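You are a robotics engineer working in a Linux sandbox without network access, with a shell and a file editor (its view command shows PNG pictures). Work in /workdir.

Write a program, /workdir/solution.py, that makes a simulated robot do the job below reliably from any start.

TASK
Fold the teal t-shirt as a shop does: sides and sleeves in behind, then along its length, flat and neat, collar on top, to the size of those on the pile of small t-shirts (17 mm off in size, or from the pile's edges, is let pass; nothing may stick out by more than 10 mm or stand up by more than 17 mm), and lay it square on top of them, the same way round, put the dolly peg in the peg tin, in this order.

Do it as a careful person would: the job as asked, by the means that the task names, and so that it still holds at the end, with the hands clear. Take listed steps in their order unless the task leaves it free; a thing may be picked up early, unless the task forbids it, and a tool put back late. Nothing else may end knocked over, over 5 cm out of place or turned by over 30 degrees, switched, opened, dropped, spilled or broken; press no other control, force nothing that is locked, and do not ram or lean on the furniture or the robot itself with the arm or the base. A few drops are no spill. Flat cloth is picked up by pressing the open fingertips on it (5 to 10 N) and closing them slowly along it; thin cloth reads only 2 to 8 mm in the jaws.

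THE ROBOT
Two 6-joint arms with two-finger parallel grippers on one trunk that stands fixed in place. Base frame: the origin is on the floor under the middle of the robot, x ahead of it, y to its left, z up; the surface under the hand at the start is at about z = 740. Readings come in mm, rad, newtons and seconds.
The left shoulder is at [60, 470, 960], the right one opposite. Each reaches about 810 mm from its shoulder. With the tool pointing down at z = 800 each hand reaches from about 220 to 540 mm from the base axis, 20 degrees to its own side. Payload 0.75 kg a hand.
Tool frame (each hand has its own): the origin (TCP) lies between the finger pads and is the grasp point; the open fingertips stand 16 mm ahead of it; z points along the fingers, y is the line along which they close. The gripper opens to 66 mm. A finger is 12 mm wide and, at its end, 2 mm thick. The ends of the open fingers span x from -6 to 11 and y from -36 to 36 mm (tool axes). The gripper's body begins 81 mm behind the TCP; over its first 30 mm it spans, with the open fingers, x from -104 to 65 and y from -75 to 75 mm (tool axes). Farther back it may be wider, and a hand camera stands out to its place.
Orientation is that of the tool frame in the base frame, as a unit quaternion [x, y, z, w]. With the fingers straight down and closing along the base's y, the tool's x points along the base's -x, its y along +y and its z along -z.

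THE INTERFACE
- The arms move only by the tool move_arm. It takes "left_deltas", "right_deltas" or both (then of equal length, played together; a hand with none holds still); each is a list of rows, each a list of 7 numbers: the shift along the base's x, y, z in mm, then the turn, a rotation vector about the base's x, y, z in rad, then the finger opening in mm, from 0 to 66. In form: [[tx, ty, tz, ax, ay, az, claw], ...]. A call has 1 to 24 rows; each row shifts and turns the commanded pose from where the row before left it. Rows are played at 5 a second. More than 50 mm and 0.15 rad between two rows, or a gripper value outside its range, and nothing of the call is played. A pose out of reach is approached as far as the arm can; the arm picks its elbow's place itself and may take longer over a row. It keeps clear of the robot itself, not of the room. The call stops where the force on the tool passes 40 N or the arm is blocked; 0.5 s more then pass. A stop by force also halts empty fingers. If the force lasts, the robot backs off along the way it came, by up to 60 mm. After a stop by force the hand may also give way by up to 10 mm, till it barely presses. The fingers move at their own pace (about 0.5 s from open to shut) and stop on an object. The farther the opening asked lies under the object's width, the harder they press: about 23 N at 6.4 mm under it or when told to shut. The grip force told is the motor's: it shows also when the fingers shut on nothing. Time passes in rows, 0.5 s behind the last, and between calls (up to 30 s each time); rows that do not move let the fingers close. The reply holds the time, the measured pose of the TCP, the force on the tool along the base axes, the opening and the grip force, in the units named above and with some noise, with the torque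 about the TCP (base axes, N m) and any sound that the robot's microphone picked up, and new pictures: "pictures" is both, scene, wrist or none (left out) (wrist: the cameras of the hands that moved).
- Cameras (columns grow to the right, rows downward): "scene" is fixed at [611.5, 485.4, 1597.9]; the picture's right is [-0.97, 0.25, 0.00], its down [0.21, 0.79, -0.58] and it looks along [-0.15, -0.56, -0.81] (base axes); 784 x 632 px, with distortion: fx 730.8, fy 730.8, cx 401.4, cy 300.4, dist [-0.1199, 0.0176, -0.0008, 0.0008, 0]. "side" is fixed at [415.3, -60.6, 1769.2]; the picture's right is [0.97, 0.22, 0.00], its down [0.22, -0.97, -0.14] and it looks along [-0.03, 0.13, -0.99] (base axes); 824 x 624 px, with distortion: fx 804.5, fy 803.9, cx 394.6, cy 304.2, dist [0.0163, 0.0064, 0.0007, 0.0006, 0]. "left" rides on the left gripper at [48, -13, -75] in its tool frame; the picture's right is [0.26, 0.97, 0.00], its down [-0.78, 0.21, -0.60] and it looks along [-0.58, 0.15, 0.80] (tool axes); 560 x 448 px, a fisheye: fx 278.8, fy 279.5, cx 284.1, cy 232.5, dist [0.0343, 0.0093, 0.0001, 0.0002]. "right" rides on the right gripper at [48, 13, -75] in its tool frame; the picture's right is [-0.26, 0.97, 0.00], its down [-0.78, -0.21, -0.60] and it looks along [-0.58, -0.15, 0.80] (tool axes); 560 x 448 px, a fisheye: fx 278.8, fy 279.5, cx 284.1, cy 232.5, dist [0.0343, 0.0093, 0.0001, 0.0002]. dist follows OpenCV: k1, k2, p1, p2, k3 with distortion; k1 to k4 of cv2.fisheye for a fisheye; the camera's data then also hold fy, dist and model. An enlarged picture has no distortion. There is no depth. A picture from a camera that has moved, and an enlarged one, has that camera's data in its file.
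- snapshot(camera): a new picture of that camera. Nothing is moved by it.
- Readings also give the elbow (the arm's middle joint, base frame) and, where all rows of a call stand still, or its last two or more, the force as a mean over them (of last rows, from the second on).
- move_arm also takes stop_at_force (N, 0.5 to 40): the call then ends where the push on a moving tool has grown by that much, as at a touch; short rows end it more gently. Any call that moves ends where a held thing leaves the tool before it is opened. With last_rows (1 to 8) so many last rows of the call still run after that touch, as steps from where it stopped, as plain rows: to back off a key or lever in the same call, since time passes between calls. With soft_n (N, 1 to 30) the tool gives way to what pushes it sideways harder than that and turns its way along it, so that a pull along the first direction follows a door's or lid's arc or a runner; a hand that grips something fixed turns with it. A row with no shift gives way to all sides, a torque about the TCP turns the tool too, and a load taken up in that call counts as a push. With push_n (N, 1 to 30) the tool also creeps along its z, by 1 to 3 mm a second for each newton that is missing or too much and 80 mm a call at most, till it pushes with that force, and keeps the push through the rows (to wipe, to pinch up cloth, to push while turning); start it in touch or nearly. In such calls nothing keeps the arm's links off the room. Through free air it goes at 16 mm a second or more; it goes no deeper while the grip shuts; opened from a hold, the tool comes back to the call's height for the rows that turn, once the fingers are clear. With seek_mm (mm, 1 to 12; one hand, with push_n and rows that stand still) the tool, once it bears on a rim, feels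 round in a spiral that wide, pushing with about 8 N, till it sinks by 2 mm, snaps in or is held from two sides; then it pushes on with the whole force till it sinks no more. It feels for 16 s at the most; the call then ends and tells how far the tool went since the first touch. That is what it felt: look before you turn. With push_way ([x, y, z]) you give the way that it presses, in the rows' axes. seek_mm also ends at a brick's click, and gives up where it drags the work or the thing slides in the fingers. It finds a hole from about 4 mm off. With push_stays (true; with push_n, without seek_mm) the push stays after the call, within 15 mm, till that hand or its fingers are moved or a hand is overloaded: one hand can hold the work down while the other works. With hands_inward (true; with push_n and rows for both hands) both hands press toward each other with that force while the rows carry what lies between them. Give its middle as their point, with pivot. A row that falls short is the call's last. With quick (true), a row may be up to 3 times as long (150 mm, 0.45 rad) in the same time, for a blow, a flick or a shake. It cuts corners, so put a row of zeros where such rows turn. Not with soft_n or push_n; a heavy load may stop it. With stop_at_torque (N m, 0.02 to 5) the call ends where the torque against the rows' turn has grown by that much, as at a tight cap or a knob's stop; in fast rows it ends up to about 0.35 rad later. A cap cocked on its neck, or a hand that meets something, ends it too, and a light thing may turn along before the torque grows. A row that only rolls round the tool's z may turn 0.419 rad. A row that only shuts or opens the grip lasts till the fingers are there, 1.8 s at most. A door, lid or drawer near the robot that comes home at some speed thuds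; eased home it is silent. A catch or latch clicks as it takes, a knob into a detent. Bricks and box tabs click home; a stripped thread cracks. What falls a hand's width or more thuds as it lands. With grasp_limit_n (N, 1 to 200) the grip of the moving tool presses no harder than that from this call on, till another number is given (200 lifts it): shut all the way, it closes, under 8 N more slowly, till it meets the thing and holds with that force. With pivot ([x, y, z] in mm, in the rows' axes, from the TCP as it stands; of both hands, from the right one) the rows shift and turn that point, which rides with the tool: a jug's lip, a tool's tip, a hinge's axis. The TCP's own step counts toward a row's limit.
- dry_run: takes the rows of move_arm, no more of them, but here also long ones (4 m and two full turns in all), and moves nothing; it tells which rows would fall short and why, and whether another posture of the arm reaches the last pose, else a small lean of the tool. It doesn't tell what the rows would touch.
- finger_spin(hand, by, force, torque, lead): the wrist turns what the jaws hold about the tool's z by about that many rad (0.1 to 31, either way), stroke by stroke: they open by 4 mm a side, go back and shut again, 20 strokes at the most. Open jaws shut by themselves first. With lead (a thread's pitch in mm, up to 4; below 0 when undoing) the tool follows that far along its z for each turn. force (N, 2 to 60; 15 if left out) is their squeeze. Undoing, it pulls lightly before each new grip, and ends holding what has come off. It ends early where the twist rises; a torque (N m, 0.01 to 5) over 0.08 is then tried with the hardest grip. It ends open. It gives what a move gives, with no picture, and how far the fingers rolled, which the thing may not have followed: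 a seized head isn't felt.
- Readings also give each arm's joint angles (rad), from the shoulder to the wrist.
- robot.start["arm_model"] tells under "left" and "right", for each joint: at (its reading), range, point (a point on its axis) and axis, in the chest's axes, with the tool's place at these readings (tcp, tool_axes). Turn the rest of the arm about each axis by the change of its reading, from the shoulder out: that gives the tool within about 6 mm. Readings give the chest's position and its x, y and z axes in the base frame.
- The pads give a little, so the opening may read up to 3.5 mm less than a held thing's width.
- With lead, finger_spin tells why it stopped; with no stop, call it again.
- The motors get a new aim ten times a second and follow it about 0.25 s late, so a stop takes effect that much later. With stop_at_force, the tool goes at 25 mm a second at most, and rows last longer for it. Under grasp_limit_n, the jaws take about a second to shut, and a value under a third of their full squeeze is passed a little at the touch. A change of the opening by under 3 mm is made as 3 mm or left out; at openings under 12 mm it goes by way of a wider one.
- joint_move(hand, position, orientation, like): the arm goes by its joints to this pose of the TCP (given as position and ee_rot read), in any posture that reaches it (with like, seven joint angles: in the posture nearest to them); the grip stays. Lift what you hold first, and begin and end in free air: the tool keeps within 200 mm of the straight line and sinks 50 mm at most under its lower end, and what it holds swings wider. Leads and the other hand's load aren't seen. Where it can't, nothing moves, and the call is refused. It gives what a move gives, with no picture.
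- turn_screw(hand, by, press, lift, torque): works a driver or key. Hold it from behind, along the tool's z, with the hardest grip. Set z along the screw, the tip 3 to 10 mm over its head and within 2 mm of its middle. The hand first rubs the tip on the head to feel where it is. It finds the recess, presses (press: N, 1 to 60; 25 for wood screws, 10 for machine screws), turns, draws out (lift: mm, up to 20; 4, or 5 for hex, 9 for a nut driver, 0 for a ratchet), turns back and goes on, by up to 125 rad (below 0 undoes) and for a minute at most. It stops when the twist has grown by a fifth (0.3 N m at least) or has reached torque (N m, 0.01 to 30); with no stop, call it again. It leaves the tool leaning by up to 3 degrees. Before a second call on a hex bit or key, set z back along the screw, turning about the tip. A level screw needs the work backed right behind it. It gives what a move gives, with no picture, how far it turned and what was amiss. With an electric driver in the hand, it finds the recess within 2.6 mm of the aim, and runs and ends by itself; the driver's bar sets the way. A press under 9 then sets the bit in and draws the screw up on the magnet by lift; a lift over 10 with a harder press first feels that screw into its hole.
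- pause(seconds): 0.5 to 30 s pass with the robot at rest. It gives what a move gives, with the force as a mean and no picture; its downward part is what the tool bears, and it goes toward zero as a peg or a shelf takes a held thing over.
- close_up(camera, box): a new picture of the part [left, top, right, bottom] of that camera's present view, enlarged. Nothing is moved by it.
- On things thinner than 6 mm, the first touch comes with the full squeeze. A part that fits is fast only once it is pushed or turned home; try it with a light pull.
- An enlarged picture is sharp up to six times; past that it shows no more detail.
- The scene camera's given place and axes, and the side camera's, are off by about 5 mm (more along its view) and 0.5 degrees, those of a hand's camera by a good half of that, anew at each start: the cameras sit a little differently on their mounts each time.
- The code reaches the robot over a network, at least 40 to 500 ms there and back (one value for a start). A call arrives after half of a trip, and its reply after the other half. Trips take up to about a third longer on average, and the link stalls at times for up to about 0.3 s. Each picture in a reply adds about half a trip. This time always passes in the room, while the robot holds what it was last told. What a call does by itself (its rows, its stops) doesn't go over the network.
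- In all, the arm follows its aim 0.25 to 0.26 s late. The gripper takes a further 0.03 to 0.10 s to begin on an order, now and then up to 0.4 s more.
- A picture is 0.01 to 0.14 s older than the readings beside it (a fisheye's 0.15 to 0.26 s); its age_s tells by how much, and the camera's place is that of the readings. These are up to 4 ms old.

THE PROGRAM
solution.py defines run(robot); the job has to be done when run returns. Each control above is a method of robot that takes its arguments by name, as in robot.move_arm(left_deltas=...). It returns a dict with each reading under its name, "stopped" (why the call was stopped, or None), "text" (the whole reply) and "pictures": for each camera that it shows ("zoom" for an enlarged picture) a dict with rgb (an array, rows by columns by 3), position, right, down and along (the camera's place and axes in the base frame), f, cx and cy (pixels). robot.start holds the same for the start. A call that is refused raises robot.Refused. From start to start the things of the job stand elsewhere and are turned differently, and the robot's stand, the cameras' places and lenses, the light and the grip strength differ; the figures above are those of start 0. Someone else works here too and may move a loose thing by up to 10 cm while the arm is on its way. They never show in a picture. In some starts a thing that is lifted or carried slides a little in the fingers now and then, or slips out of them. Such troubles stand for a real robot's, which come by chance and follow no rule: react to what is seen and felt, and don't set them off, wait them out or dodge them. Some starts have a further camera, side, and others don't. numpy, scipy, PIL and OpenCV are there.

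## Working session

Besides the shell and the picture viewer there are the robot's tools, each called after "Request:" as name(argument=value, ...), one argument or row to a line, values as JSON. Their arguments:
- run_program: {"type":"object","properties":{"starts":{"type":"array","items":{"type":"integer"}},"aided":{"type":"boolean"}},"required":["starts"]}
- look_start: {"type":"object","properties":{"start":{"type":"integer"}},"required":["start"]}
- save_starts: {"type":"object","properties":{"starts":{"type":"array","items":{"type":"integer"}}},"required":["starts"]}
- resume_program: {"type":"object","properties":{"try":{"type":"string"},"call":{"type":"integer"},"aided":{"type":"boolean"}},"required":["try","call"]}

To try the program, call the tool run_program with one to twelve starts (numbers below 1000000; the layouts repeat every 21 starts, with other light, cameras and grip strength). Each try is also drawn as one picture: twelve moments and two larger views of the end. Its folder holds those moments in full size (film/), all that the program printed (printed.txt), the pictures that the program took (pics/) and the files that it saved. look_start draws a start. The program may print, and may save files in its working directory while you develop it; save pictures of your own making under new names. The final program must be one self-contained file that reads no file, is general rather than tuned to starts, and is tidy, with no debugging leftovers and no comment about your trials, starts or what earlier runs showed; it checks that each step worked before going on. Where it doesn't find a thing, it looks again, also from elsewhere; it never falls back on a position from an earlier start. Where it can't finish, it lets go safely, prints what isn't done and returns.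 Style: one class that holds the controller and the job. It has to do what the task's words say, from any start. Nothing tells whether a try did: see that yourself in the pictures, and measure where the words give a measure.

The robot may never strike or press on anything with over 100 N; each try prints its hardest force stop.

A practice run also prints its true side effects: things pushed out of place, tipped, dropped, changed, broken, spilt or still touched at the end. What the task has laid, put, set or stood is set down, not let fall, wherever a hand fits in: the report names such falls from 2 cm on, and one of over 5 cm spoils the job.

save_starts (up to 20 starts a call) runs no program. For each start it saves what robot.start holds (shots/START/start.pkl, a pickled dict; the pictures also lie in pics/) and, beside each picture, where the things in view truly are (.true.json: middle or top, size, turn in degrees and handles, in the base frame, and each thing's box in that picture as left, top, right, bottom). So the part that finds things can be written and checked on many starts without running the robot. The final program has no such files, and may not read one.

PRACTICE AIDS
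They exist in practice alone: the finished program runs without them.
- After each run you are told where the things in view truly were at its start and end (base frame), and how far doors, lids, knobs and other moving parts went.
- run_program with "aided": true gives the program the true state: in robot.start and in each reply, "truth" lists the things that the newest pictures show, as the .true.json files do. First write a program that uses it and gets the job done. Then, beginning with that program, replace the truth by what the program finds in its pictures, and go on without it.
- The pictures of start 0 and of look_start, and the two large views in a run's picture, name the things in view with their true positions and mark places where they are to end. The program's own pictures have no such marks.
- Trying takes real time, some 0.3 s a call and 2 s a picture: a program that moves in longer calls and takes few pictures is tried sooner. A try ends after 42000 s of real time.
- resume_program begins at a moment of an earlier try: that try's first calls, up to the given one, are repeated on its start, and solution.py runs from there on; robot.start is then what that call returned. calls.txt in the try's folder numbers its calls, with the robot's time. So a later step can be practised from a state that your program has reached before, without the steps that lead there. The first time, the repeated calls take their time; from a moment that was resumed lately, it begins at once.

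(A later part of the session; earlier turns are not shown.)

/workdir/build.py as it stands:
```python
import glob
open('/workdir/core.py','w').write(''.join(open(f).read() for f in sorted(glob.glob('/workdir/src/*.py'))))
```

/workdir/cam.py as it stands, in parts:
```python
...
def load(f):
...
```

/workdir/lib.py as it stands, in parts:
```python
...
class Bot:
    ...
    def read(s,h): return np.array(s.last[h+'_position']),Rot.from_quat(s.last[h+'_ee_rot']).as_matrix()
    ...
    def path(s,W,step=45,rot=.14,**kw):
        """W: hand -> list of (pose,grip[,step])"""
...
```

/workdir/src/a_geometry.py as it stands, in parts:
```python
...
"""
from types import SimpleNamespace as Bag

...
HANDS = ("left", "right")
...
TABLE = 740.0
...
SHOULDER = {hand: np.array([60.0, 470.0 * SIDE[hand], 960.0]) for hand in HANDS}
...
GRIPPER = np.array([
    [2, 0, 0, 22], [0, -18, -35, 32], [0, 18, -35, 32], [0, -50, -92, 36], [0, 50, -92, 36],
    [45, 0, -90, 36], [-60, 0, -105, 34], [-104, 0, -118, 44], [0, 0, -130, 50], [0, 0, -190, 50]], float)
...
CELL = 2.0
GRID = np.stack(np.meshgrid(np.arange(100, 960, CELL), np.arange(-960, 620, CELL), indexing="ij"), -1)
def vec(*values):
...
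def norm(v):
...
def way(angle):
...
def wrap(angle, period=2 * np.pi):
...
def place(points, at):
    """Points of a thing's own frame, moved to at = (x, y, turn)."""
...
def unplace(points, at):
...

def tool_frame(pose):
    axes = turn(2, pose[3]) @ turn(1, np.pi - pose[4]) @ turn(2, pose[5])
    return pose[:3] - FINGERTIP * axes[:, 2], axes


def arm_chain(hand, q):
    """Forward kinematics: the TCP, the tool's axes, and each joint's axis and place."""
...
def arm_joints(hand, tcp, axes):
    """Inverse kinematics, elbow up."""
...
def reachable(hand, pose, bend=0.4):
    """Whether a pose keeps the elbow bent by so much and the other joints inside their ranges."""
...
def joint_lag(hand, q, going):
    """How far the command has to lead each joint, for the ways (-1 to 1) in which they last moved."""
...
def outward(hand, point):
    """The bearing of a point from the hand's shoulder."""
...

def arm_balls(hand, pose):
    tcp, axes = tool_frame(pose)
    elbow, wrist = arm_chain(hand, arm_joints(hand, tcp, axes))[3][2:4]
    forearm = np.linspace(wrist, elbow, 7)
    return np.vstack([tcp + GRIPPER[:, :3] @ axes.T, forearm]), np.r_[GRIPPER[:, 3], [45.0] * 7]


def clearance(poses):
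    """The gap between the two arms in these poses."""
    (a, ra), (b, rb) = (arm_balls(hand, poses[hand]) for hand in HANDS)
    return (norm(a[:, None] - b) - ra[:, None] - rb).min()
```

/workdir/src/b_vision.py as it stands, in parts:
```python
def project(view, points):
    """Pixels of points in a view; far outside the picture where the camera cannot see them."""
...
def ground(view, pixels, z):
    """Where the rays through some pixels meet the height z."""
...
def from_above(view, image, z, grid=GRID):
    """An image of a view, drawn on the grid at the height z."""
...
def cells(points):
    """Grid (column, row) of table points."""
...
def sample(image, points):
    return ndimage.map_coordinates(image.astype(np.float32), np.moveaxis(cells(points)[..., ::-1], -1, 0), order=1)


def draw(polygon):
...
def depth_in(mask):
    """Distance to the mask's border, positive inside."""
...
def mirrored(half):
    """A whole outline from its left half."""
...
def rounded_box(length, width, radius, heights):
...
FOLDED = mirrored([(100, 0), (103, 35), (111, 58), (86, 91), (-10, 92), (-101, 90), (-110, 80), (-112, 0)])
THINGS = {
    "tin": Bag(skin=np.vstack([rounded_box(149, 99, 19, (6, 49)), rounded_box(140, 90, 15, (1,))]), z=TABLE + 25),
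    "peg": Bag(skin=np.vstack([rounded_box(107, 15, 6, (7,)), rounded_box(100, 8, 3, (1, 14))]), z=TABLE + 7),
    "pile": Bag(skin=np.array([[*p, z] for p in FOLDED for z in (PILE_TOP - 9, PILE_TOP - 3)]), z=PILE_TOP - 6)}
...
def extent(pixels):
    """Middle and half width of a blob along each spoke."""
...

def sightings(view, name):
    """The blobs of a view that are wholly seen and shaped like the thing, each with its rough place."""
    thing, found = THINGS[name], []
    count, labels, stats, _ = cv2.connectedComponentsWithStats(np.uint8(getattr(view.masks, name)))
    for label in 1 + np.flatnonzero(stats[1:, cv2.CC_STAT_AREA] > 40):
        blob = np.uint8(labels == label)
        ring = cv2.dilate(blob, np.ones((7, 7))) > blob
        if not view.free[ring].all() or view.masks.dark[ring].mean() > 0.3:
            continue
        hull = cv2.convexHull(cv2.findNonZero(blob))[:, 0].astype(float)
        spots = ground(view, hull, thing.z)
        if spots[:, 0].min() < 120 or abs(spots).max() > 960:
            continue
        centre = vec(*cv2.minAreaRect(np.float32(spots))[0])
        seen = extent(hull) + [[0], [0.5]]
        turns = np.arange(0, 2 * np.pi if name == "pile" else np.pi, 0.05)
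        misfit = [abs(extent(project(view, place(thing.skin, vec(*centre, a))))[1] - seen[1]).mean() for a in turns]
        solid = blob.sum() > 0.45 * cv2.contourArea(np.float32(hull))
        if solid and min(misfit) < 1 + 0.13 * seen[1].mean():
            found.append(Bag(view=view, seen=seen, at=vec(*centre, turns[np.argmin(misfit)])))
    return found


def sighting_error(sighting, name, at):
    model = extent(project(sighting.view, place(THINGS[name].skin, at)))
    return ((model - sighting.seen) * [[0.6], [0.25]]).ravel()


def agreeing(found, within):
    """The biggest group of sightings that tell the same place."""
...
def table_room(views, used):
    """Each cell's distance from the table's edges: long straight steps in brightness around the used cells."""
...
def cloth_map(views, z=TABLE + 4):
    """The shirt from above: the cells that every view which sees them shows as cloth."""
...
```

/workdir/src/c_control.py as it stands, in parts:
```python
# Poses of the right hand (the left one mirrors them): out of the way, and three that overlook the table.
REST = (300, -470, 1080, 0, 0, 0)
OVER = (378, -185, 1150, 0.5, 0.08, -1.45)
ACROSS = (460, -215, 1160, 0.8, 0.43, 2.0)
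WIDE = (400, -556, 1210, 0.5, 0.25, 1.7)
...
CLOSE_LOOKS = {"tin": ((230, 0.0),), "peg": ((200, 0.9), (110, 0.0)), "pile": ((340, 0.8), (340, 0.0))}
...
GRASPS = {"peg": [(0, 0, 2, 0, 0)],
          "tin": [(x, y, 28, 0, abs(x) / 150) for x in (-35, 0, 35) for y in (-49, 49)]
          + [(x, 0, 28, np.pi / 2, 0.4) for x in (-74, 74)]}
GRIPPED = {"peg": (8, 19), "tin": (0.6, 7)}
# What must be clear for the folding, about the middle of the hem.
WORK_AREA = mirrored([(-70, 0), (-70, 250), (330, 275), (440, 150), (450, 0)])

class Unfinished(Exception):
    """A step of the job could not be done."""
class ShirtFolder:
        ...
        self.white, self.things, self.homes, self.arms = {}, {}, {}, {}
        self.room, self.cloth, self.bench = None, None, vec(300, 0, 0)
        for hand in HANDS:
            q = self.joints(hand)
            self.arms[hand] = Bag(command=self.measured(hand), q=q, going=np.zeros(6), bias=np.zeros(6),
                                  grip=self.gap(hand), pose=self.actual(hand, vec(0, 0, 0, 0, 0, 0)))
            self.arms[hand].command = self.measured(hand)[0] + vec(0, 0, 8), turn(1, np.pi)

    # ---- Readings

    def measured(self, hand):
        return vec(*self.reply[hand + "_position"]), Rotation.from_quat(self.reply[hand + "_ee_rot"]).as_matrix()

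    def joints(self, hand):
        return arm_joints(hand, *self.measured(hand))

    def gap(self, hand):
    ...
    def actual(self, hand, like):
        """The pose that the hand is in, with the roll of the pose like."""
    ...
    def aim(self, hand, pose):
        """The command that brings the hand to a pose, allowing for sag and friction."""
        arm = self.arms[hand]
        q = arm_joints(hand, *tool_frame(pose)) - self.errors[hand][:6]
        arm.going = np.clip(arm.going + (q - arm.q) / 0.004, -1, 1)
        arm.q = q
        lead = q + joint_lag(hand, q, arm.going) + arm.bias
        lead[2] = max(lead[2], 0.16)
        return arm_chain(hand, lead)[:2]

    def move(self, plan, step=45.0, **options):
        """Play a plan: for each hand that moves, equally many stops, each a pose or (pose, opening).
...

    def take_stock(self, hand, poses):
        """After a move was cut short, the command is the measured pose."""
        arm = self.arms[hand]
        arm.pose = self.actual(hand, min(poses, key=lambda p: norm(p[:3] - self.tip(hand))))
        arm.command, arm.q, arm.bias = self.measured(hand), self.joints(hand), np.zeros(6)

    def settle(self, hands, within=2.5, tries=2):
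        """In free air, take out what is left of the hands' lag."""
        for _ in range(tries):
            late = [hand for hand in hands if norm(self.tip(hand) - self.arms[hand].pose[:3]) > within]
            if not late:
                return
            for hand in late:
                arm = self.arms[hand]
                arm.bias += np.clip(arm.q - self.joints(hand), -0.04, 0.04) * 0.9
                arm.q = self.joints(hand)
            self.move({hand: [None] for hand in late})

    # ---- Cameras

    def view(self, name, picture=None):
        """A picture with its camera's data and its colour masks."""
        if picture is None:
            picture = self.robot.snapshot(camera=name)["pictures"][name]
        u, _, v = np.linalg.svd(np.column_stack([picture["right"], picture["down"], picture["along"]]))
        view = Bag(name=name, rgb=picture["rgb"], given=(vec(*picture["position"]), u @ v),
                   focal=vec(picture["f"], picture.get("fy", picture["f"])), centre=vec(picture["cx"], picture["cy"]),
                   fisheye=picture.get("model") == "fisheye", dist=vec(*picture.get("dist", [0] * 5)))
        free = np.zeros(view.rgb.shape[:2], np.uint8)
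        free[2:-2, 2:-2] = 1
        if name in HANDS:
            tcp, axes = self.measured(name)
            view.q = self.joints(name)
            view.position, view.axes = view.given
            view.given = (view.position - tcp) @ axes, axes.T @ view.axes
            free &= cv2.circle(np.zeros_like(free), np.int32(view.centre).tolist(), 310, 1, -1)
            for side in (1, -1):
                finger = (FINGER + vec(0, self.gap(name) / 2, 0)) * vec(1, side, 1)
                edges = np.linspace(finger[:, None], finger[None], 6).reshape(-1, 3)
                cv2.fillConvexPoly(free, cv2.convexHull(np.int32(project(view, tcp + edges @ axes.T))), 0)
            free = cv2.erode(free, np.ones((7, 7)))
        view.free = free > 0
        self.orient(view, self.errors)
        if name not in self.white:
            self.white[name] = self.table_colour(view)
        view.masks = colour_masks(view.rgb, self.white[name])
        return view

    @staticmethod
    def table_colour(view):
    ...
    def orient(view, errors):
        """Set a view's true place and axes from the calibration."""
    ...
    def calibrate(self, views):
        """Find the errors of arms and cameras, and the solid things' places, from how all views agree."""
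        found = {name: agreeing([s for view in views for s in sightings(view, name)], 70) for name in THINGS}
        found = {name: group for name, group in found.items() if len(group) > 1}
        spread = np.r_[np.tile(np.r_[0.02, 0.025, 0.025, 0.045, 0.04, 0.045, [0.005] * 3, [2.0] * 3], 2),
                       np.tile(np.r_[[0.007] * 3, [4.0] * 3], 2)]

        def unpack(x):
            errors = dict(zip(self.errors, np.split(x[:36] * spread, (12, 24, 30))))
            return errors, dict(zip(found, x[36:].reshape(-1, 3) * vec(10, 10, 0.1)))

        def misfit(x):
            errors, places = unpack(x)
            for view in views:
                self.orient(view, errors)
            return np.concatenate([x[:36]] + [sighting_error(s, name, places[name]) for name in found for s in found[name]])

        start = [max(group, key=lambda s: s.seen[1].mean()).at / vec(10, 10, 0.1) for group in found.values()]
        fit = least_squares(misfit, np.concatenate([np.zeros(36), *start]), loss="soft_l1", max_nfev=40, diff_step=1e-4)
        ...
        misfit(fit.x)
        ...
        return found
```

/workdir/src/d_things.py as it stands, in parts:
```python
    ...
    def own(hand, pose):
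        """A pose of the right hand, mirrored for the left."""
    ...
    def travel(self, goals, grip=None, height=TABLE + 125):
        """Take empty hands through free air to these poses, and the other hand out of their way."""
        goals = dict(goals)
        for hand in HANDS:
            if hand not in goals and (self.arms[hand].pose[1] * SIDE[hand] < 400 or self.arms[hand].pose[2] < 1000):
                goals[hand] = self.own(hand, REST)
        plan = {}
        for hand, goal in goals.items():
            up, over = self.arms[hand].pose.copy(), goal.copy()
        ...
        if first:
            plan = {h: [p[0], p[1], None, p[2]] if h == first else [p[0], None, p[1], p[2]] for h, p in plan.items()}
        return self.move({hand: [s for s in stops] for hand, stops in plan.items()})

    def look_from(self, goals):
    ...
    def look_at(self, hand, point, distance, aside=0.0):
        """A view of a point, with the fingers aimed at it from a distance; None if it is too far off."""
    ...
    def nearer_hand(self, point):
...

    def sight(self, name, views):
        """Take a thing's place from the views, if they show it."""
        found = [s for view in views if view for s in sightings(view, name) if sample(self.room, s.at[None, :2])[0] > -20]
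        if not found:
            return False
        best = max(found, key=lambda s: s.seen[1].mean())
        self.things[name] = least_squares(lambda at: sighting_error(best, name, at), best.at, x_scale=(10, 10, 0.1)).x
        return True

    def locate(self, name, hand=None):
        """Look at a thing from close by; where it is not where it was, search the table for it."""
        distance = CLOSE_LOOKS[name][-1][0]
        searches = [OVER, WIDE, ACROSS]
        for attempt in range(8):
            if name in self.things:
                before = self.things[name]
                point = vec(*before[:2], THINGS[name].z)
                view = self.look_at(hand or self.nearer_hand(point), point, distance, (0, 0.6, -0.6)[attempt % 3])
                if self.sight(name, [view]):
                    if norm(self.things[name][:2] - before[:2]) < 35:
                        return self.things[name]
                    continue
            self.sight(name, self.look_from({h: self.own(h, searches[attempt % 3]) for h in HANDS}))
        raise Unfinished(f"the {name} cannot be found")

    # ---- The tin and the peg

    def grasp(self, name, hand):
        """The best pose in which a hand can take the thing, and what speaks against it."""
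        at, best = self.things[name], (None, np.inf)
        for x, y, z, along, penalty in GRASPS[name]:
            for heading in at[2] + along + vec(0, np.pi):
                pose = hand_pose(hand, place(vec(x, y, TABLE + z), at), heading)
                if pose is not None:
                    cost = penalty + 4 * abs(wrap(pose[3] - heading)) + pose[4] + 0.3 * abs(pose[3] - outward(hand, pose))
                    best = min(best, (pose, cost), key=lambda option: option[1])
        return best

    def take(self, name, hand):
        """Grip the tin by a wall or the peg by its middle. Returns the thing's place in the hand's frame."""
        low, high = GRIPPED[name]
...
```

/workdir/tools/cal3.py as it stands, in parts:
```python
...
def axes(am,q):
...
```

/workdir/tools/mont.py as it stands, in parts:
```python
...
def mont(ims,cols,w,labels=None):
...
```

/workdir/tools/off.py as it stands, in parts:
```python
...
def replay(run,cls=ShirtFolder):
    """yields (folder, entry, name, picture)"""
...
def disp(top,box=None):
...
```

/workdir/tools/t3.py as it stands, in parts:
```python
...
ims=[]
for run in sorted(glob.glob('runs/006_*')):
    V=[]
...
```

View /workdir/view/a.png

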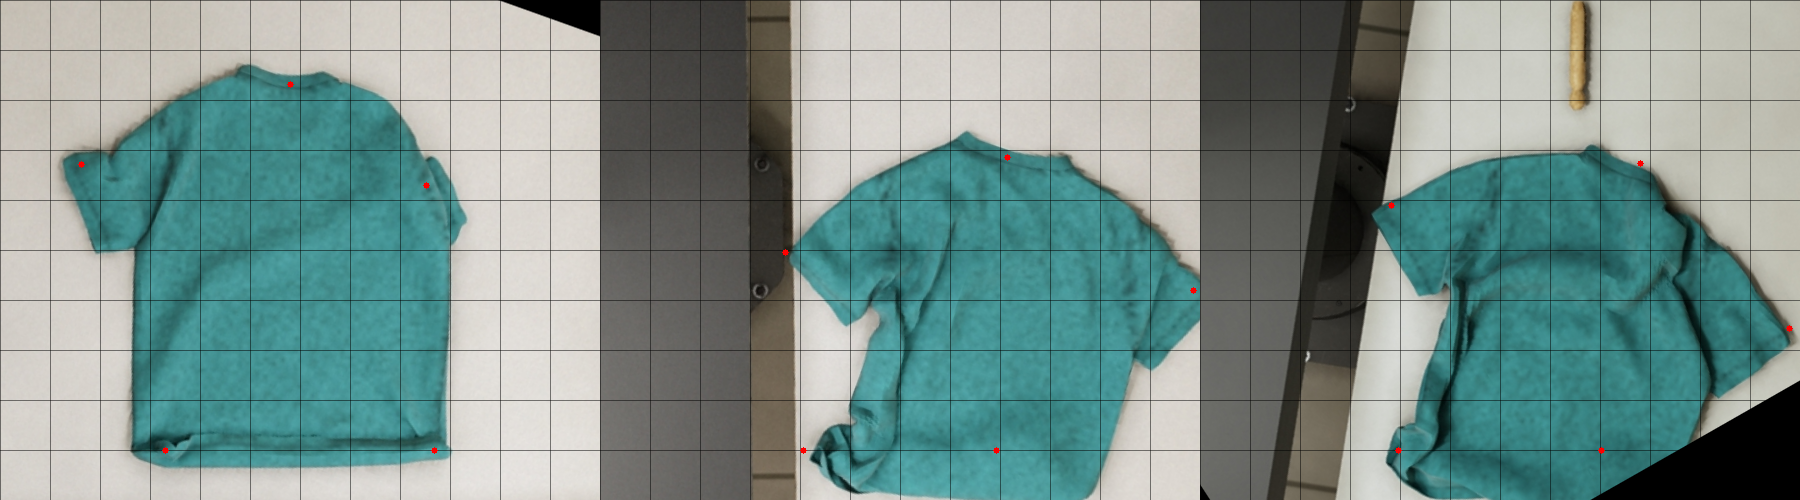

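```bash
cd /workdir && python - <<'E'
import re
def sub(f,a,b,n=1):
    s=open(f).read(); assert a in s,(f,a[:60]); open(f,'w').write(s.replace(a,b))
def between(f,a,b,new):
    s=open(f).read(); i=s.index(a); j=s.index(b,i) if b else len(s); open(f,'w').write(s[:i]+new+s[j:])
V='src/b_vision.py'; C='src/c_control.py'; D='src/d_things.py'; G='src/a_geometry.py'
sub(V,'''    return ndimage.map_coordinates(image.astype(np.float32), np.moveaxis(cells(points)[..., ::-1], -1, 0), order=1)''',
'''    at = np.moveaxis(cells(points)[..., ::-1], -1, 0)
    return ndimage.map_coordinates(np.asarray(image, np.float32), at, order=1, mode="nearest")''')
between(V,'def sightings(','def sighting_error','''def sightings(view, name):
    """The blobs of a view that could be the thing, each with its rough place and whether it is wholly seen."""
    thing, found = THINGS[name], []
    count, labels, stats, _ = cv2.connectedComponentsWithStats(np.uint8(getattr(view.masks, name)))
    for label in 1 + np.flatnonzero(stats[1:, cv2.CC_STAT_AREA] > 40):
        blob = np.uint8(labels == label)
        ring = cv2.dilate(blob, np.ones((7, 7))) > blob
        hull = cv2.convexHull(cv2.findNonZero(blob))[:, 0].astype(float)
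        spots = ground(view, hull, thing.z)
        if spots[:, 0].min() < 120 or abs(spots).max() > 960 or blob.sum() < 0.45 * cv2.contourArea(np.float32(hull)):
            continue
        centre = vec(*cv2.minAreaRect(np.float32(spots))[0])
        seen = extent(hull) + [[0], [0.5]]
        turns = np.arange(0, 2 * np.pi if name == "pile" else np.pi, 0.05)
        misfit = [abs(extent(project(view, place(thing.skin, vec(*centre, a))))[1] - seen[1]).mean() for a in turns]
        whole = view.free[ring].all() and view.masks.dark[ring].mean() < 0.3
        if min(misfit) < 1 + (0.13 if whole or name == "peg" else 0.3) * seen[1].mean():
            found.append(Bag(view=view, seen=seen, whole=whole, at=vec(*centre, turns[np.argmin(misfit)])))
    return found


''')
sub(G,'''    elbow, wrist = arm_chain(hand, arm_joints(hand, tcp, axes))[3][2:4]
    forearm = np.linspace(wrist, elbow, 7)
    return np.vstack([tcp + GRIPPER[:, :3] @ axes.T, forearm]), np.r_[GRIPPER[:, 3], [45.0] * 7]''',
'''    shoulder, elbow, wrist = arm_chain(hand, arm_joints(hand, tcp, axes))[3][1:4]
    links = np.vstack([np.linspace(wrist, elbow, 7), np.linspace(elbow, shoulder, 7)])
    return np.vstack([tcp + GRIPPER[:, :3] @ axes.T, links]), np.r_[GRIPPER[:, 3], [45.0] * 14]''')
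sub(G,'def arm_balls(hand, pose):\n    tcp, axes = tool_frame(pose)\n','def arm_balls(hand, tcp, axes):\n    """Middles and radii of balls that cover an arm."""\n')
sub(G,'(arm_balls(hand, poses[hand]) for hand in HANDS)','(arm_balls(hand, *tool_frame(poses[hand])) for hand in HANDS)')
between(C,'        for hand in HANDS:\n            q = self.joints(hand)','    # ---- Readings','''        for hand in HANDS:
            self.arms[hand] = Bag(grip=66, floor=TABLE + 4)
            self.take_stock(hand, [np.zeros(6)])

''')
sub(C," + joint_lag(hand, q, arm.going) + arm.bias"," + joint_lag(hand, q, arm.going)")
between(C,'    def take_stock','    # ---- Cameras','''    def take_stock(self, hand, poses):
        """Guess the command from the readings, as after a move along these poses that was cut short."""
        arm = self.arms[hand]
        arm.pose = self.actual(hand, min(poses, key=lambda p: norm(p[:3] - self.tip(hand))))
        arm.q, arm.going, arm.doubt = self.joints(hand), np.zeros(6), 5.0
        arm.command = arm_chain(hand, arm.q + joint_lag(hand, arm.q, arm.going))[:2]

    def learn(self, hand):
        """In free air, how far the hand is off tells where its command truly is."""
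        arm = self.arms[hand]
        share = arm.doubt / (arm.doubt + 1)
        (tcp, axes), (meant, meant_axes) = self.measured(hand), arm_chain(hand, arm.q)[:2]
        twist = Rotation.from_matrix(axes @ meant_axes.T) ** share
        arm.command = arm.command[0] + share * (tcp - meant), twist.as_matrix() @ arm.command[1]
        arm.doubt = share + 0.02

''')
sub(C,'''        view.free = free > 0
        self.orient(view, self.errors)
''','''        self.orient(view, self.errors)
        for hand in set(HANDS) - {name}:
            middles, radii = arm_balls(hand, *self.measured(hand))
            for pixel, size in zip(project(view, middles), 1.35 * radii / norm(middles - view.position)):
                cv2.circle(free, np.int32(pixel).tolist(), int(size * view.focal[0]), 0, -1)
        view.free = free > 0
''')
between(C,'        found = {name: agreeing(','        spread =','''        found = {name: agreeing([s for view in views for s in sightings(view, name)], 70) for name in THINGS}
        rough = {name: max(group, key=lambda s: (s.whole, s.seen[1].mean())).at for name, group in found.items() if group}
        found = {name: [s for s in found[name] if s.whole] for name in rough}
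''')
between(C,'        start = [max(group',None,'''        start = np.concatenate([np.zeros(36), *(at / vec(10, 10, 0.1) for at in rough.values())])
        fit = least_squares(misfit, start, loss="soft_l1", max_nfev=40, diff_step=1e-4)
        fit = least_squares(misfit, fit.x, loss="cauchy", f_scale=1.5, max_nfev=20, diff_step=1e-4)
        misfit(fit.x)
        self.errors, self.things = unpack(fit.x)

''')
sub(C,'''OVER = (378''','''BENCH = (370, -150, 1160, 0.2, 0.0, 0.0)
OVER = (378''')
sub(C,"out of the way, and three that overlook the table.","out of the way, and four that overlook the table.")
sub(C,"WORK_AREA = mirrored([(-70, 0), (-70, 250), (330, 275), (440, 150), (450, 0)])","WORK_AREA = mirrored([(-70, 0), (-70, 250), (320, 270), (440, 150), (460, 0)])")
sub(D,'''        return self.move({hand: [s for s in stops] for hand, stops in plan.items()})
''','''        if plan and not self.move(plan):
            return False
        for hand in plan:
            self.learn(hand)
        return True
''')
between(D,'    def sight(self',None,'''    def sight(self, name, views):
        """Take a thing's place from the views, if they show it. Returns whether they show all of it."""
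        found = [s for view in views if view for s in sightings(view, name) if sample(self.room, s.at[None, :2])[0] > -20]
        if not found:
            return False
        best = max(found, key=lambda s: (s.whole, s.seen[1].mean()))
        at = best.at
        if best.whole:
            at = least_squares(lambda at: sighting_error(best, name, at), at, x_scale=(10, 10, 0.1)).x
        before = self.things.get(name, at)[2]
        self.things[name] = vec(*at[:2], before + wrap(at[2] - before, np.pi))
        return best.whole

    def locate(self, name, hand=None):
        """Look at a thing from close by; where it is not where it was, search the table for it."""
        distance, searches = CLOSE_LOOKS[name][-1][0], [OVER, WIDE, ACROSS, BENCH]
        for attempt in range(12):
            before = self.things.get(name)
            if before is not None:
                point = vec(*before[:2], THINGS[name].z)
                eye = hand if hand and attempt < 6 else self.nearer_hand(point)
                view = self.look_at(eye, point, distance + 30 * (attempt // 3), (0, 0.6, -0.6)[attempt % 3])
                if self.sight(name, [view]) and norm(self.things[name][:2] - before[:2]) < 35:
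                    return self.things[name]
            if self.things.get(name) is before:
                self.sight(name, self.look_from({h: self.own(h, searches[attempt % 4]) for h in HANDS}))
        raise Unfinished(f"the {name} cannot be found")

    # ---- The tin and the peg

    def keep_out(self, without=None):
        """Distance of each cell from the other things on the table."""
        taken = self.cloth.mask.copy() if self.cloth else np.zeros(GRID.shape[:2], bool)
        for name, at in self.things.items():
            if name != without:
                taken |= draw(cv2.convexHull(np.float32(place(THINGS[name].skin, at)[:, :2]))[:, 0])
        return -depth_in(taken)

    def free_places(self, name, room, toward, pull):
        """Places (x, y, turn) where the thing stands on the table, best first: with most room, and near a point."""
        spots = GRID[::10, ::10].reshape(-1, 2)
        spots = spots[np.min([norm(spots - SHOULDER[hand][:2]) for hand in HANDS], axis=0) < 800]
        room, skin = np.minimum(room, self.keep_out(name) - 35), THINGS[name].skin[:16, :2]
        places, scores = [], []
        for angle in np.arange(12) * np.pi / 12:
            points = spots[:, None] + place(skin, vec(0, 0, angle))
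            stands = sample(self.room, points).min(1) > 10
            places.append(np.c_[spots, np.full(len(spots), angle)][stands])
            scores.append((np.minimum(sample(room, points).min(1), 60) - pull * norm(spots - toward))[stands])
        best = np.vstack(places)[np.argsort(-np.concatenate(scores))[:1500]]
        return [at + vec(0, 0, half) for at in best for half in (0, np.pi)]

    def carrying(self, name, start, goals, hands=HANDS):
        """How one hand can take the thing at start and set it down level at the first goal that allows it."""
        grasps = []
        for hand in hands:
            for x, y, z, along, penalty in GRASPS[name]:
                for heading, skew, tilt in product(along + vec(0, np.pi), (0, -0.25, 0.25), np.arange(0, 0.85, 0.1)):
                    grasp = Bag(hand=hand, tip=vec(x, y, TABLE + z), heading=heading, tilt=tilt)
                    grasp.take = holding(grasp, start + vec(0, 0, 0), skew)
                    if grasp.take is not None:
                        grasp.cost = penalty + tilt + 3 * abs(skew) + 0.3 * abs(grasp.take[3] - outward(hand, grasp.take))
                        grasps.append(grasp)
        grasps.sort(key=lambda grasp: grasp.cost)
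        for goal in goals:
            for grasp in grasps:
                grasp.put, grasp.goal = holding(grasp, goal), goal
                if grasp.put is not None:
                    return grasp
        return None

    def carry(self, name, grasp, rise=0.0):
        """Take the thing and set it down rise above the table. Returns whether it was held all the way."""
        hand, (low, high) = grasp.hand, GRIPPED[name]
        take, put = (pose + raised(self.arms[hand].floor - TABLE - 2) for pose in (grasp.take, grasp.put))
        self.travel({hand: take + raised(45)}, 36)
        if not (self.move({hand: [take, (None, 0)]}, step=15) and low < self.gap(hand) < high):
            self.let_go(hand, take[2])
            return False
        self.homes.setdefault(name, self.things[name])
        held = unplace(place(THINGS[name].skin, self.things[name])[:, :2], take[[0, 1, 3]])
        swept = np.vstack([place(held, pose[[0, 1, 3]]) for pose in np.linspace(take, put, 25)[1:]])
        lift = raised(14 if sample(self.keep_out(name), swept).min() > 5 else 66 if rise else 90)
        if not (self.move({hand: [take + lift, put + lift]}, step=35) and self.gap(hand) > low):
            self.things[name] = vec(*self.tip(hand)[:2], self.things[name][2] + self.arms[hand].pose[3] - take[3])
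            self.let_go(hand, take[2] + rise)
            return False
        self.things[name] = grasp.goal
        self.let_go(hand, put[2] + rise)
        return True

    def let_go(self, hand, z):
        """Lower what the hand may still hold to the height z, open, and rise."""
        pose = self.arms[hand].pose.copy()
        if self.gap(hand) > 0.7:
            pose[2] = z
            self.move({hand: [pose]}, step=12)
        self.move({hand: [(None, min(self.gap(hand) + 13, 40)), pose + raised(65)]}, step=25)

    def bring(self, name, goals, rise=0.0):
        """One try at bringing the thing to one of the goals; if no hand can, to where both hands reach it."""
        at = self.locate(name)
        grasp = self.carrying(name, at, goals)
        if grasp is None:
            grasp, rise = self.carrying(name, at, self.free_places(name, self.room, vec(370, 0), 0.25)), 0.0
        if grasp is None:
            raise Unfinished(f"the {name} is out of reach")
        if grasp.hand != self.nearer_hand(at):
            grasp = self.carrying(name, self.locate(name, grasp.hand), [grasp.goal], [grasp.hand])
        return grasp is not None and self.carry(name, grasp, rise)

    def clear_away(self, name):
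        """Set the thing aside if it lies where the shirt is to be folded."""
        away = -depth_in(draw(np.vstack([place(WORK_AREA, self.bench)])) | self.way_to_pile())
        goals = self.free_places(name, away, vec(560, 400), 0.03)
        goals = goals[:next((i for i, at in enumerate(goals) if self.carrying(name, at, [at])), 0) + 300]
        enough = min(0, sample(away, place(THINGS[name].skin, goals[-1])).min()) - 12
        for _ in range(7):
            if sample(away, place(THINGS[name].skin, self.things[name])).min() > enough:
                return
            self.bring(name, goals)
            self.locate(name)
        raise Unfinished(f"the {name} could not be set aside")

    def way_to_pile(self):
        """The cells over which the shirt travels: from its heap to the bench, and on to the pile."""
        ends = np.vstack([self.cloth.outline, place(FOLDED, self.things["pile"]), place(FOLDED + vec(300, 0), self.bench)])
        return draw(cv2.convexHull(np.float32(ends))[:, 0])

    def put_tin_back(self):
        home = self.homes.get("tin")
        for _ in range(7):
            at = self.locate("tin")
            if home is None or (norm(at[:2] - home[:2]) < 22 and abs(wrap(at[2] - home[2])) < 0.3):
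                return
            self.bring("tin", [home + vec(0, 0, skew) for skew in (0, -0.2, 0.2)])
        raise Unfinished("the tin could not be put back")

    def peg_in_tin(self):
        """Whether the peg is seen on the tin's floor."""
        hand = self.nearer_hand(self.things["tin"])
        floor = draw(place(rounded_box(144, 94, 15, (0,)), self.locate("tin", hand)))
        view = self.view(hand)
        return (from_above(view, view.masks.peg & view.free, TABLE + 10)[floor] > 0.5).sum() * CELL ** 2 > 450

    def put_peg_in_tin(self):
        for _ in range(7):
            if self.peg_in_tin():
                return
            tin = self.things["tin"]
            self.bring("peg", [tin + vec(0, 0, skew + half) for skew in (0, -0.3, 0.3, -0.6, 0.6) for half in (0, np.pi)], 5)
        raise Unfinished("the peg is not in the tin")

''')
sub(D,"start + vec(0, 0, 0), skew","start, skew")
sub(D,"draw(np.vstack([place(WORK_AREA, self.bench)]))","draw(place(WORK_AREA, self.bench))")
sub(G,'from types import SimpleNamespace as Bag','from itertools import product\nfrom types import SimpleNamespace as Bag')
sub(G,'def tool_frame(pose):','''def raised(z):
    """The change of a pose that lifts it by z."""
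    return vec(0, 0, z, 0, 0, 0)


def tool_frame(pose):''')
sub(G,'def arm_balls(','''def holding(grasp, at, skew=0.0):
    """The pose of a grasp (given in a thing's own frame) on the thing at a place, or None if it is out of reach."""
    if norm(at[:2] - SHOULDER[grasp.hand][:2]) > 680 + 200 * grasp.tilt:
        return None
    tip = place(grasp.tip, at)
    home = outward(grasp.hand, tip)
    pose = vec(*tip, home + wrap(at[2] + grasp.heading + skew - home), grasp.tilt, 0)
    return pose if abs(pose[3] - home) < 2.2 and reachable(grasp.hand, pose) else None


def arm_balls(''')
E
cat > tools/t6.py <<'E'
from off import *
class Sim(ShirtFolder):
    def locate(s,name,hand=None): return s.things[name]
    def carry(s,name,g,rise=0):
        s.homes.setdefault(name,s.things[name]); print('  ',name,g.hand,g.take.round(1),g.put.round(1),g.goal); s.things[name]=g.goal; s.n+=1
        s.trace.append((name,g.goal)); return True
    def peg_in_tin(s): return norm(s.things['peg'][:2]-s.things['tin'][:2])<5
ims=[]
import os
for run in sorted(glob.glob('runs/006_*')):
    cache=run+'/cache.pkl'
    if not os.path.exists(cache):
        V=[]
        for F,e,n,p in replay(run,Sim):
            if e['n']>0 and (n in HANDS or e['n']<4): V.append(F.view(n,p))
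        F.calibrate(V); F.cloth=cloth_map(V); F.room=table_room(V,F.keep_out()<0); F.cloth.views=None; F.log=None; F.robot=None
        pickle.dump(F,open(cache,'wb'))
    F=pickle.load(open(cache,'rb')); F.n=0; F.trace=[]; print(run,F.things); t=time.time()
    im=np.full(GRID.shape[:2]+(3,),255,np.uint8); im[F.room<0]=120; im[draw(place(WORK_AREA,F.bench))]//=2; im[F.keep_out()<0]=(0,160,0)
    try:
        for n in('tin','peg'): F.clear_away(n)
        for k,(n,at) in enumerate(F.trace): im[draw(cv2.convexHull(np.float32(place(THINGS[n].skin,at)[:,:2]))[:,0])]=(0,0,255)
        F.cloth=None; F.put_tin_back(); F.put_peg_in_tin()
    except Exception as e: print('FAIL',repr(e))
    print('   time',round(time.time()-t,1))
    ims.append(disp(im)); cv2.putText(ims[-1],run[9:],(5,40),0,1.2,(255,0,0),2)
cv2.imwrite('view/a.png',mont(ims,4,400))
E
rm -f view/a.png; time python tools/t6.py
```

```text
runs/006_start0 {'tin': array([672.4, 116.7,   3. ]), 'peg': array([375.7, -12.1,   2.2]), 'pile': array([ 534. , -538.5,    0.6])}
   tin left [632.3  71.8 768.   -0.1   0.7   0. ] [680.6 310.1 768.   -0.8   0.7   0. ] [740.  320.    2.4]
   peg left [375.7 -12.1 742.   -0.9   0.    0. ] [520.  360.  742.    0.5   0.    0. ] [520.  360.    3.7]
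   tin left [680.6 310.1 768.   -0.8   0.7   0. ] [632.3  71.8 768.   -0.1   0.7   0. ] [672.4 116.7   3. ]
   peg left [520.  360.  742.    0.5   0.7   0. ] [672.4 116.7 742.   -0.4   0.7   0. ] [672.4 116.7   2.7]
   time 0.2
runs/006_start1 {'tin': array([541.6, -42.1,   2.8]), 'peg': array([ 319.7, -196.5,    1.7]), 'pile': array([ 377.4, -676.3,   -0. ])}
   tin right [492.7 -77.1 768.   -0.3   0.8   0. ] [ 778.9 -336.4  768.     0.3    0.8    0. ] [ 800.  -280.     3.4]
   peg right [ 319.7 -196.5  742.    -1.2    0.4    0. ] [ 720.  -440.   742.    -0.3    0.4    0. ] [ 720.  -440.     2.9]
   tin right [ 778.9 -336.4  768.     0.3    0.8    0. ] [492.7 -77.1 768.   -0.3   0.8   0. ] [541.6 -42.1   2.8]
   peg right [ 720.  -440.   742.    -0.3    0.5    0. ] [541.6 -42.1 742.   -0.    0.5   0. ] [541.6 -42.1   3.1]
   time 0.4
runs/006_start11 {'tin': array([490.9,  85.1,   2.8]), 'peg': array([330.6,  35.5,   0.6]), 'pile': array([ 483.3, -656.4,    3. ])}
   tin left [473.2 142.7 768.   -0.3   0.7   0. ] [765.  329.  768.   -0.    0.7   0. ] [800.  280.    3.1]
   peg left [330.6  35.5 742.    0.6   0.    0. ] [300. 320. 742.   0.   0.   0.] [300. 320.   0.]
   tin left [765.  329.  768.   -0.    0.7   0. ] [473.2 142.7 768.   -0.3   0.7   0. ] [490.9  85.1   2.8]
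   peg left [300. 320. 742.   0.   0.   0.] [490.9  85.1 742.   -0.3   0.    0. ] [490.9  85.1   6. ]
   time 0.3
runs/006_start12 {'tin': array([580.3, 242. ,   0. ]), 'peg': array([339.3, 244.2,   1.6]), 'pile': array([ 1736.9, -7144.4,    50.7])}
   tin left [506.4 239.2 768.   -1.5   0.    0. ] [631.5 380.8 768.    1.3   0.    0. ] [560.  400.    2.9]
   peg left [339.3 244.2 742.   -1.6   0.5   0. ] [700.  500.  742.   -0.8   0.5   0. ] [700.  500.    2.4]
   tin left [631.5 380.8 768.    1.3   0.    0. ] [506.4 239.2 768.   -1.5   0.    0. ] [580.3 242.    0. ]
   peg left [700.  500.  742.   -0.8   0.5   0. ] [580.3 242.  742.    0.    0.5   0. ] [580.3 242.    3.2]
   time 0.2
runs/006_start13 {'tin': array([298.5, 259.4,   0.4]), 'peg': array([250.2,  98.4,   2.3]), 'pile': array([ 750.6, -248.1,    3.8])}
   tin left [277.4 303.7 768.    0.4   0.    0. ] [560. 449. 768.  -0.   0.   0.] [560. 400.   0.]
   peg left [250.2  98.4 742.   -0.9   0.    0. ] [560. 560. 742.   0.   0.   0.] [560.  560.    3.1]
   tin left [560. 449. 768.  -0.   0.   0.] [277.4 303.7 768.    0.4   0.    0. ] [298.5 259.4   0.4]
   peg left [560. 560. 742.   0.   0.   0.] [298.5 259.4 742.   -2.7   0.    0. ] [298.5 259.4   0.4]
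   time 0.2
runs/006_start14 {'tin': array([469.5,  13.4,   0.1]), 'peg': array([292.2, -80.5,   0.8]), 'pile': array([ 435.4, -624.6,    3.3])}
   tin left [430.2  59.  768.    0.1   0.8   0. ] [778.9 336.4 768.   -0.3   0.8   0. ] [800. 280.   6.]
   peg left [292.2 -80.5 742.   -2.3   0.1   0. ] [580.  340.  742.    0.    0.1   0. ] [580.  340.    3.1]
   tin left [753.5 241.7 768.   -0.3   0.8   0. ] [439.1 -38.6 768.    0.1   0.8   0. ] [469.5  13.4   0.1]
   peg left [580.  340.  742.    0.    0.2   0. ] [469.5  13.4 742.    0.1   0.2   0. ] [469.5  13.4   3.2]
   time 0.2
runs/006_start2 {'tin': array([469.8, -37.7,   3.1]), 'peg': array([280.2,  22.7,   0.9]), 'pile': array([ 385.5, -723.6,    5.9])}
   tin right [435.6  11.8 768.   -0.    0.7   0. ] [ 745.2 -255.1  768.     0.5    0.7    0. ] [ 800.  -280.     3.7]
   peg left [280.2  22.7 742.   -2.3   0.7   0. ] [740.  260.  742.   -0.3   0.7   0. ] [740.  260.    2.9]
   tin right [ 745.2 -255.1  768.     0.5    0.7    0. ] [435.6  11.8 768.   -0.    0.7   0. ] [469.8 -37.7   3.1]
   peg left [740.  260.  742.   -0.3   0.7   0. ] [469.8 -37.7 742.   -0.    0.7   0. ] [469.8 -37.7   3.1]
   time 0.6
runs/006_start3 {'tin': array([480.3, 104.6,   2.3]), 'peg': array([486.5, -51.4,   0.2]), 'pile': array([ 551.3, -647.2,    2.1])}
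   tin right [530.6  50.3 768.    0.7   0.6   0. ] [ 340.  -894.   768.     0.     0.6    0. ] [ 340.  -820.     1.6]
   peg right [486.5 -51.4 742.    0.2   0.1   0. ] [380.    0.  742.    2.1   0.1   0. ] [380.    0.    2.1]
   peg left [380.    0.  742.   -1.3   0.7   0. ] [740.  260.  742.   -0.3   0.7   0. ] [740.  260.    2.9]
   tin right [ 340.  -894.   768.     0.     0.6    0. ] [530.6  50.3 768.    0.7   0.6   0. ] [480.3 104.6   2.3]
   peg left [740.  260.  742.   -0.3   0.7   0. ] [480.3 104.6 742.   -1.1   0.7   0. ] [480.3 104.6   2. ]
   time 6.8
runs/006_start4 {'tin': array([401.7, 159.8,   0.5]), 'peg': array([235.9,  79. ,   1.2]), 'pile': array([  333.6, -1355.3,     5.2])}
   tin left [426.  117.3 768.   -2.6   0.7   0. ] [772.7 367.3 768.   -0.3   0.7   0. ] [760.  320.    2.9]
   peg left [235.9  79.  742.    0.9   0.    0. ] [540.  360.  742.    0.3   0.    0. ] [540.  360.    0.3]
   tin left [747.3 272.7 768.   -0.3   0.7   0. ] [377.4 202.4 768.   -2.6   0.7   0. ] [401.7 159.8   0.5]
   peg left [540.  360.  742.    0.3   0.    0. ] [401.7 159.8 742.    0.5   0.    0. ] [401.7 159.8   0.5]
   time 0.2
runs/006_start5 {'tin': array([466.6, 119.5,   0. ]), 'peg': array([321.4,  36.2,   1.2]), 'pile': array([  3537.2, -20958. ,    305.7])}
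   tin left [468.4  70.6 768.    0.    0.7   0. ] [725.4 265.4 768.   -0.8   0.7   0. ] [760.  300.    5.5]
   peg left [321.4  36.2 742.    1.    0.    0. ] [540.  360.  742.    0.3   0.    0. ] [540.  360.    0.3]
   tin left [725.4 265.4 768.   -0.8   0.7   0. ] [468.4  70.6 768.    0.    0.7   0. ] [466.6 119.5   0. ]
   peg left [540.  360.  742.    0.3   0.    0. ] [466.6 119.5 742.    0.    0.    0. ] [466.6 119.5   0. ]
   time 0.2
runs/006_start8 {'tin': array([554. , 135. ,   0.2]), 'peg': array([348.9,  41.6,   0.8]), 'pile': array([ 533.9, -680.7,    3.1])}
   tin left [545.4 183.2 768.    0.2   0.6   0. ] [760.  389.  768.   -0.    0.6   0. ] [760. 340.   0.]
   peg left [348.9  41.6 742.    0.8   0.    0. ] [540.  360.  742.    0.5   0.    0. ] [540.  360.    0.5]
   tin left [760.  389.  768.   -0.    0.6   0. ] [545.4 183.2 768.    0.2   0.6   0. ] [554.  135.    0.2]
   peg left [540.  360.  742.    0.5   0.1   0. ] [554.  135.  742.    0.2   0.1   0. ] [554.  135.    0.2]
   time 0.2
runs/006_start9 {'tin': array([560.3,  51.4,   0.6]), 'peg': array([407.5, 145.2,   2.2]), 'pile': array([ 510.6, -659.5,    5.9])}
   tin left [504.2  73.2 768.    0.6   0.7   0. ] [765.  329.  768.    0.    0.7   0. ] [800. 280.   0.]
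   peg left [407.5 145.2 742.   -0.9   0.    0. ] [300. 320. 742.  -0.   0.   0.] [300.  320.    3.1]
   tin left [765.  329.  768.    0.    0.7   0. ] [504.2  73.2 768.    0.6   0.7   0. ] [560.3  51.4   0.6]
   peg left [300.  320.  742.    0.2   0.5   0. ] [560.3  51.4 742.   -0.    0.5   0. ] [560.3  51.4   3.1]
   time 0.3
real	1m28.570s
user	1m44.839s
sys	0m8.014s
```

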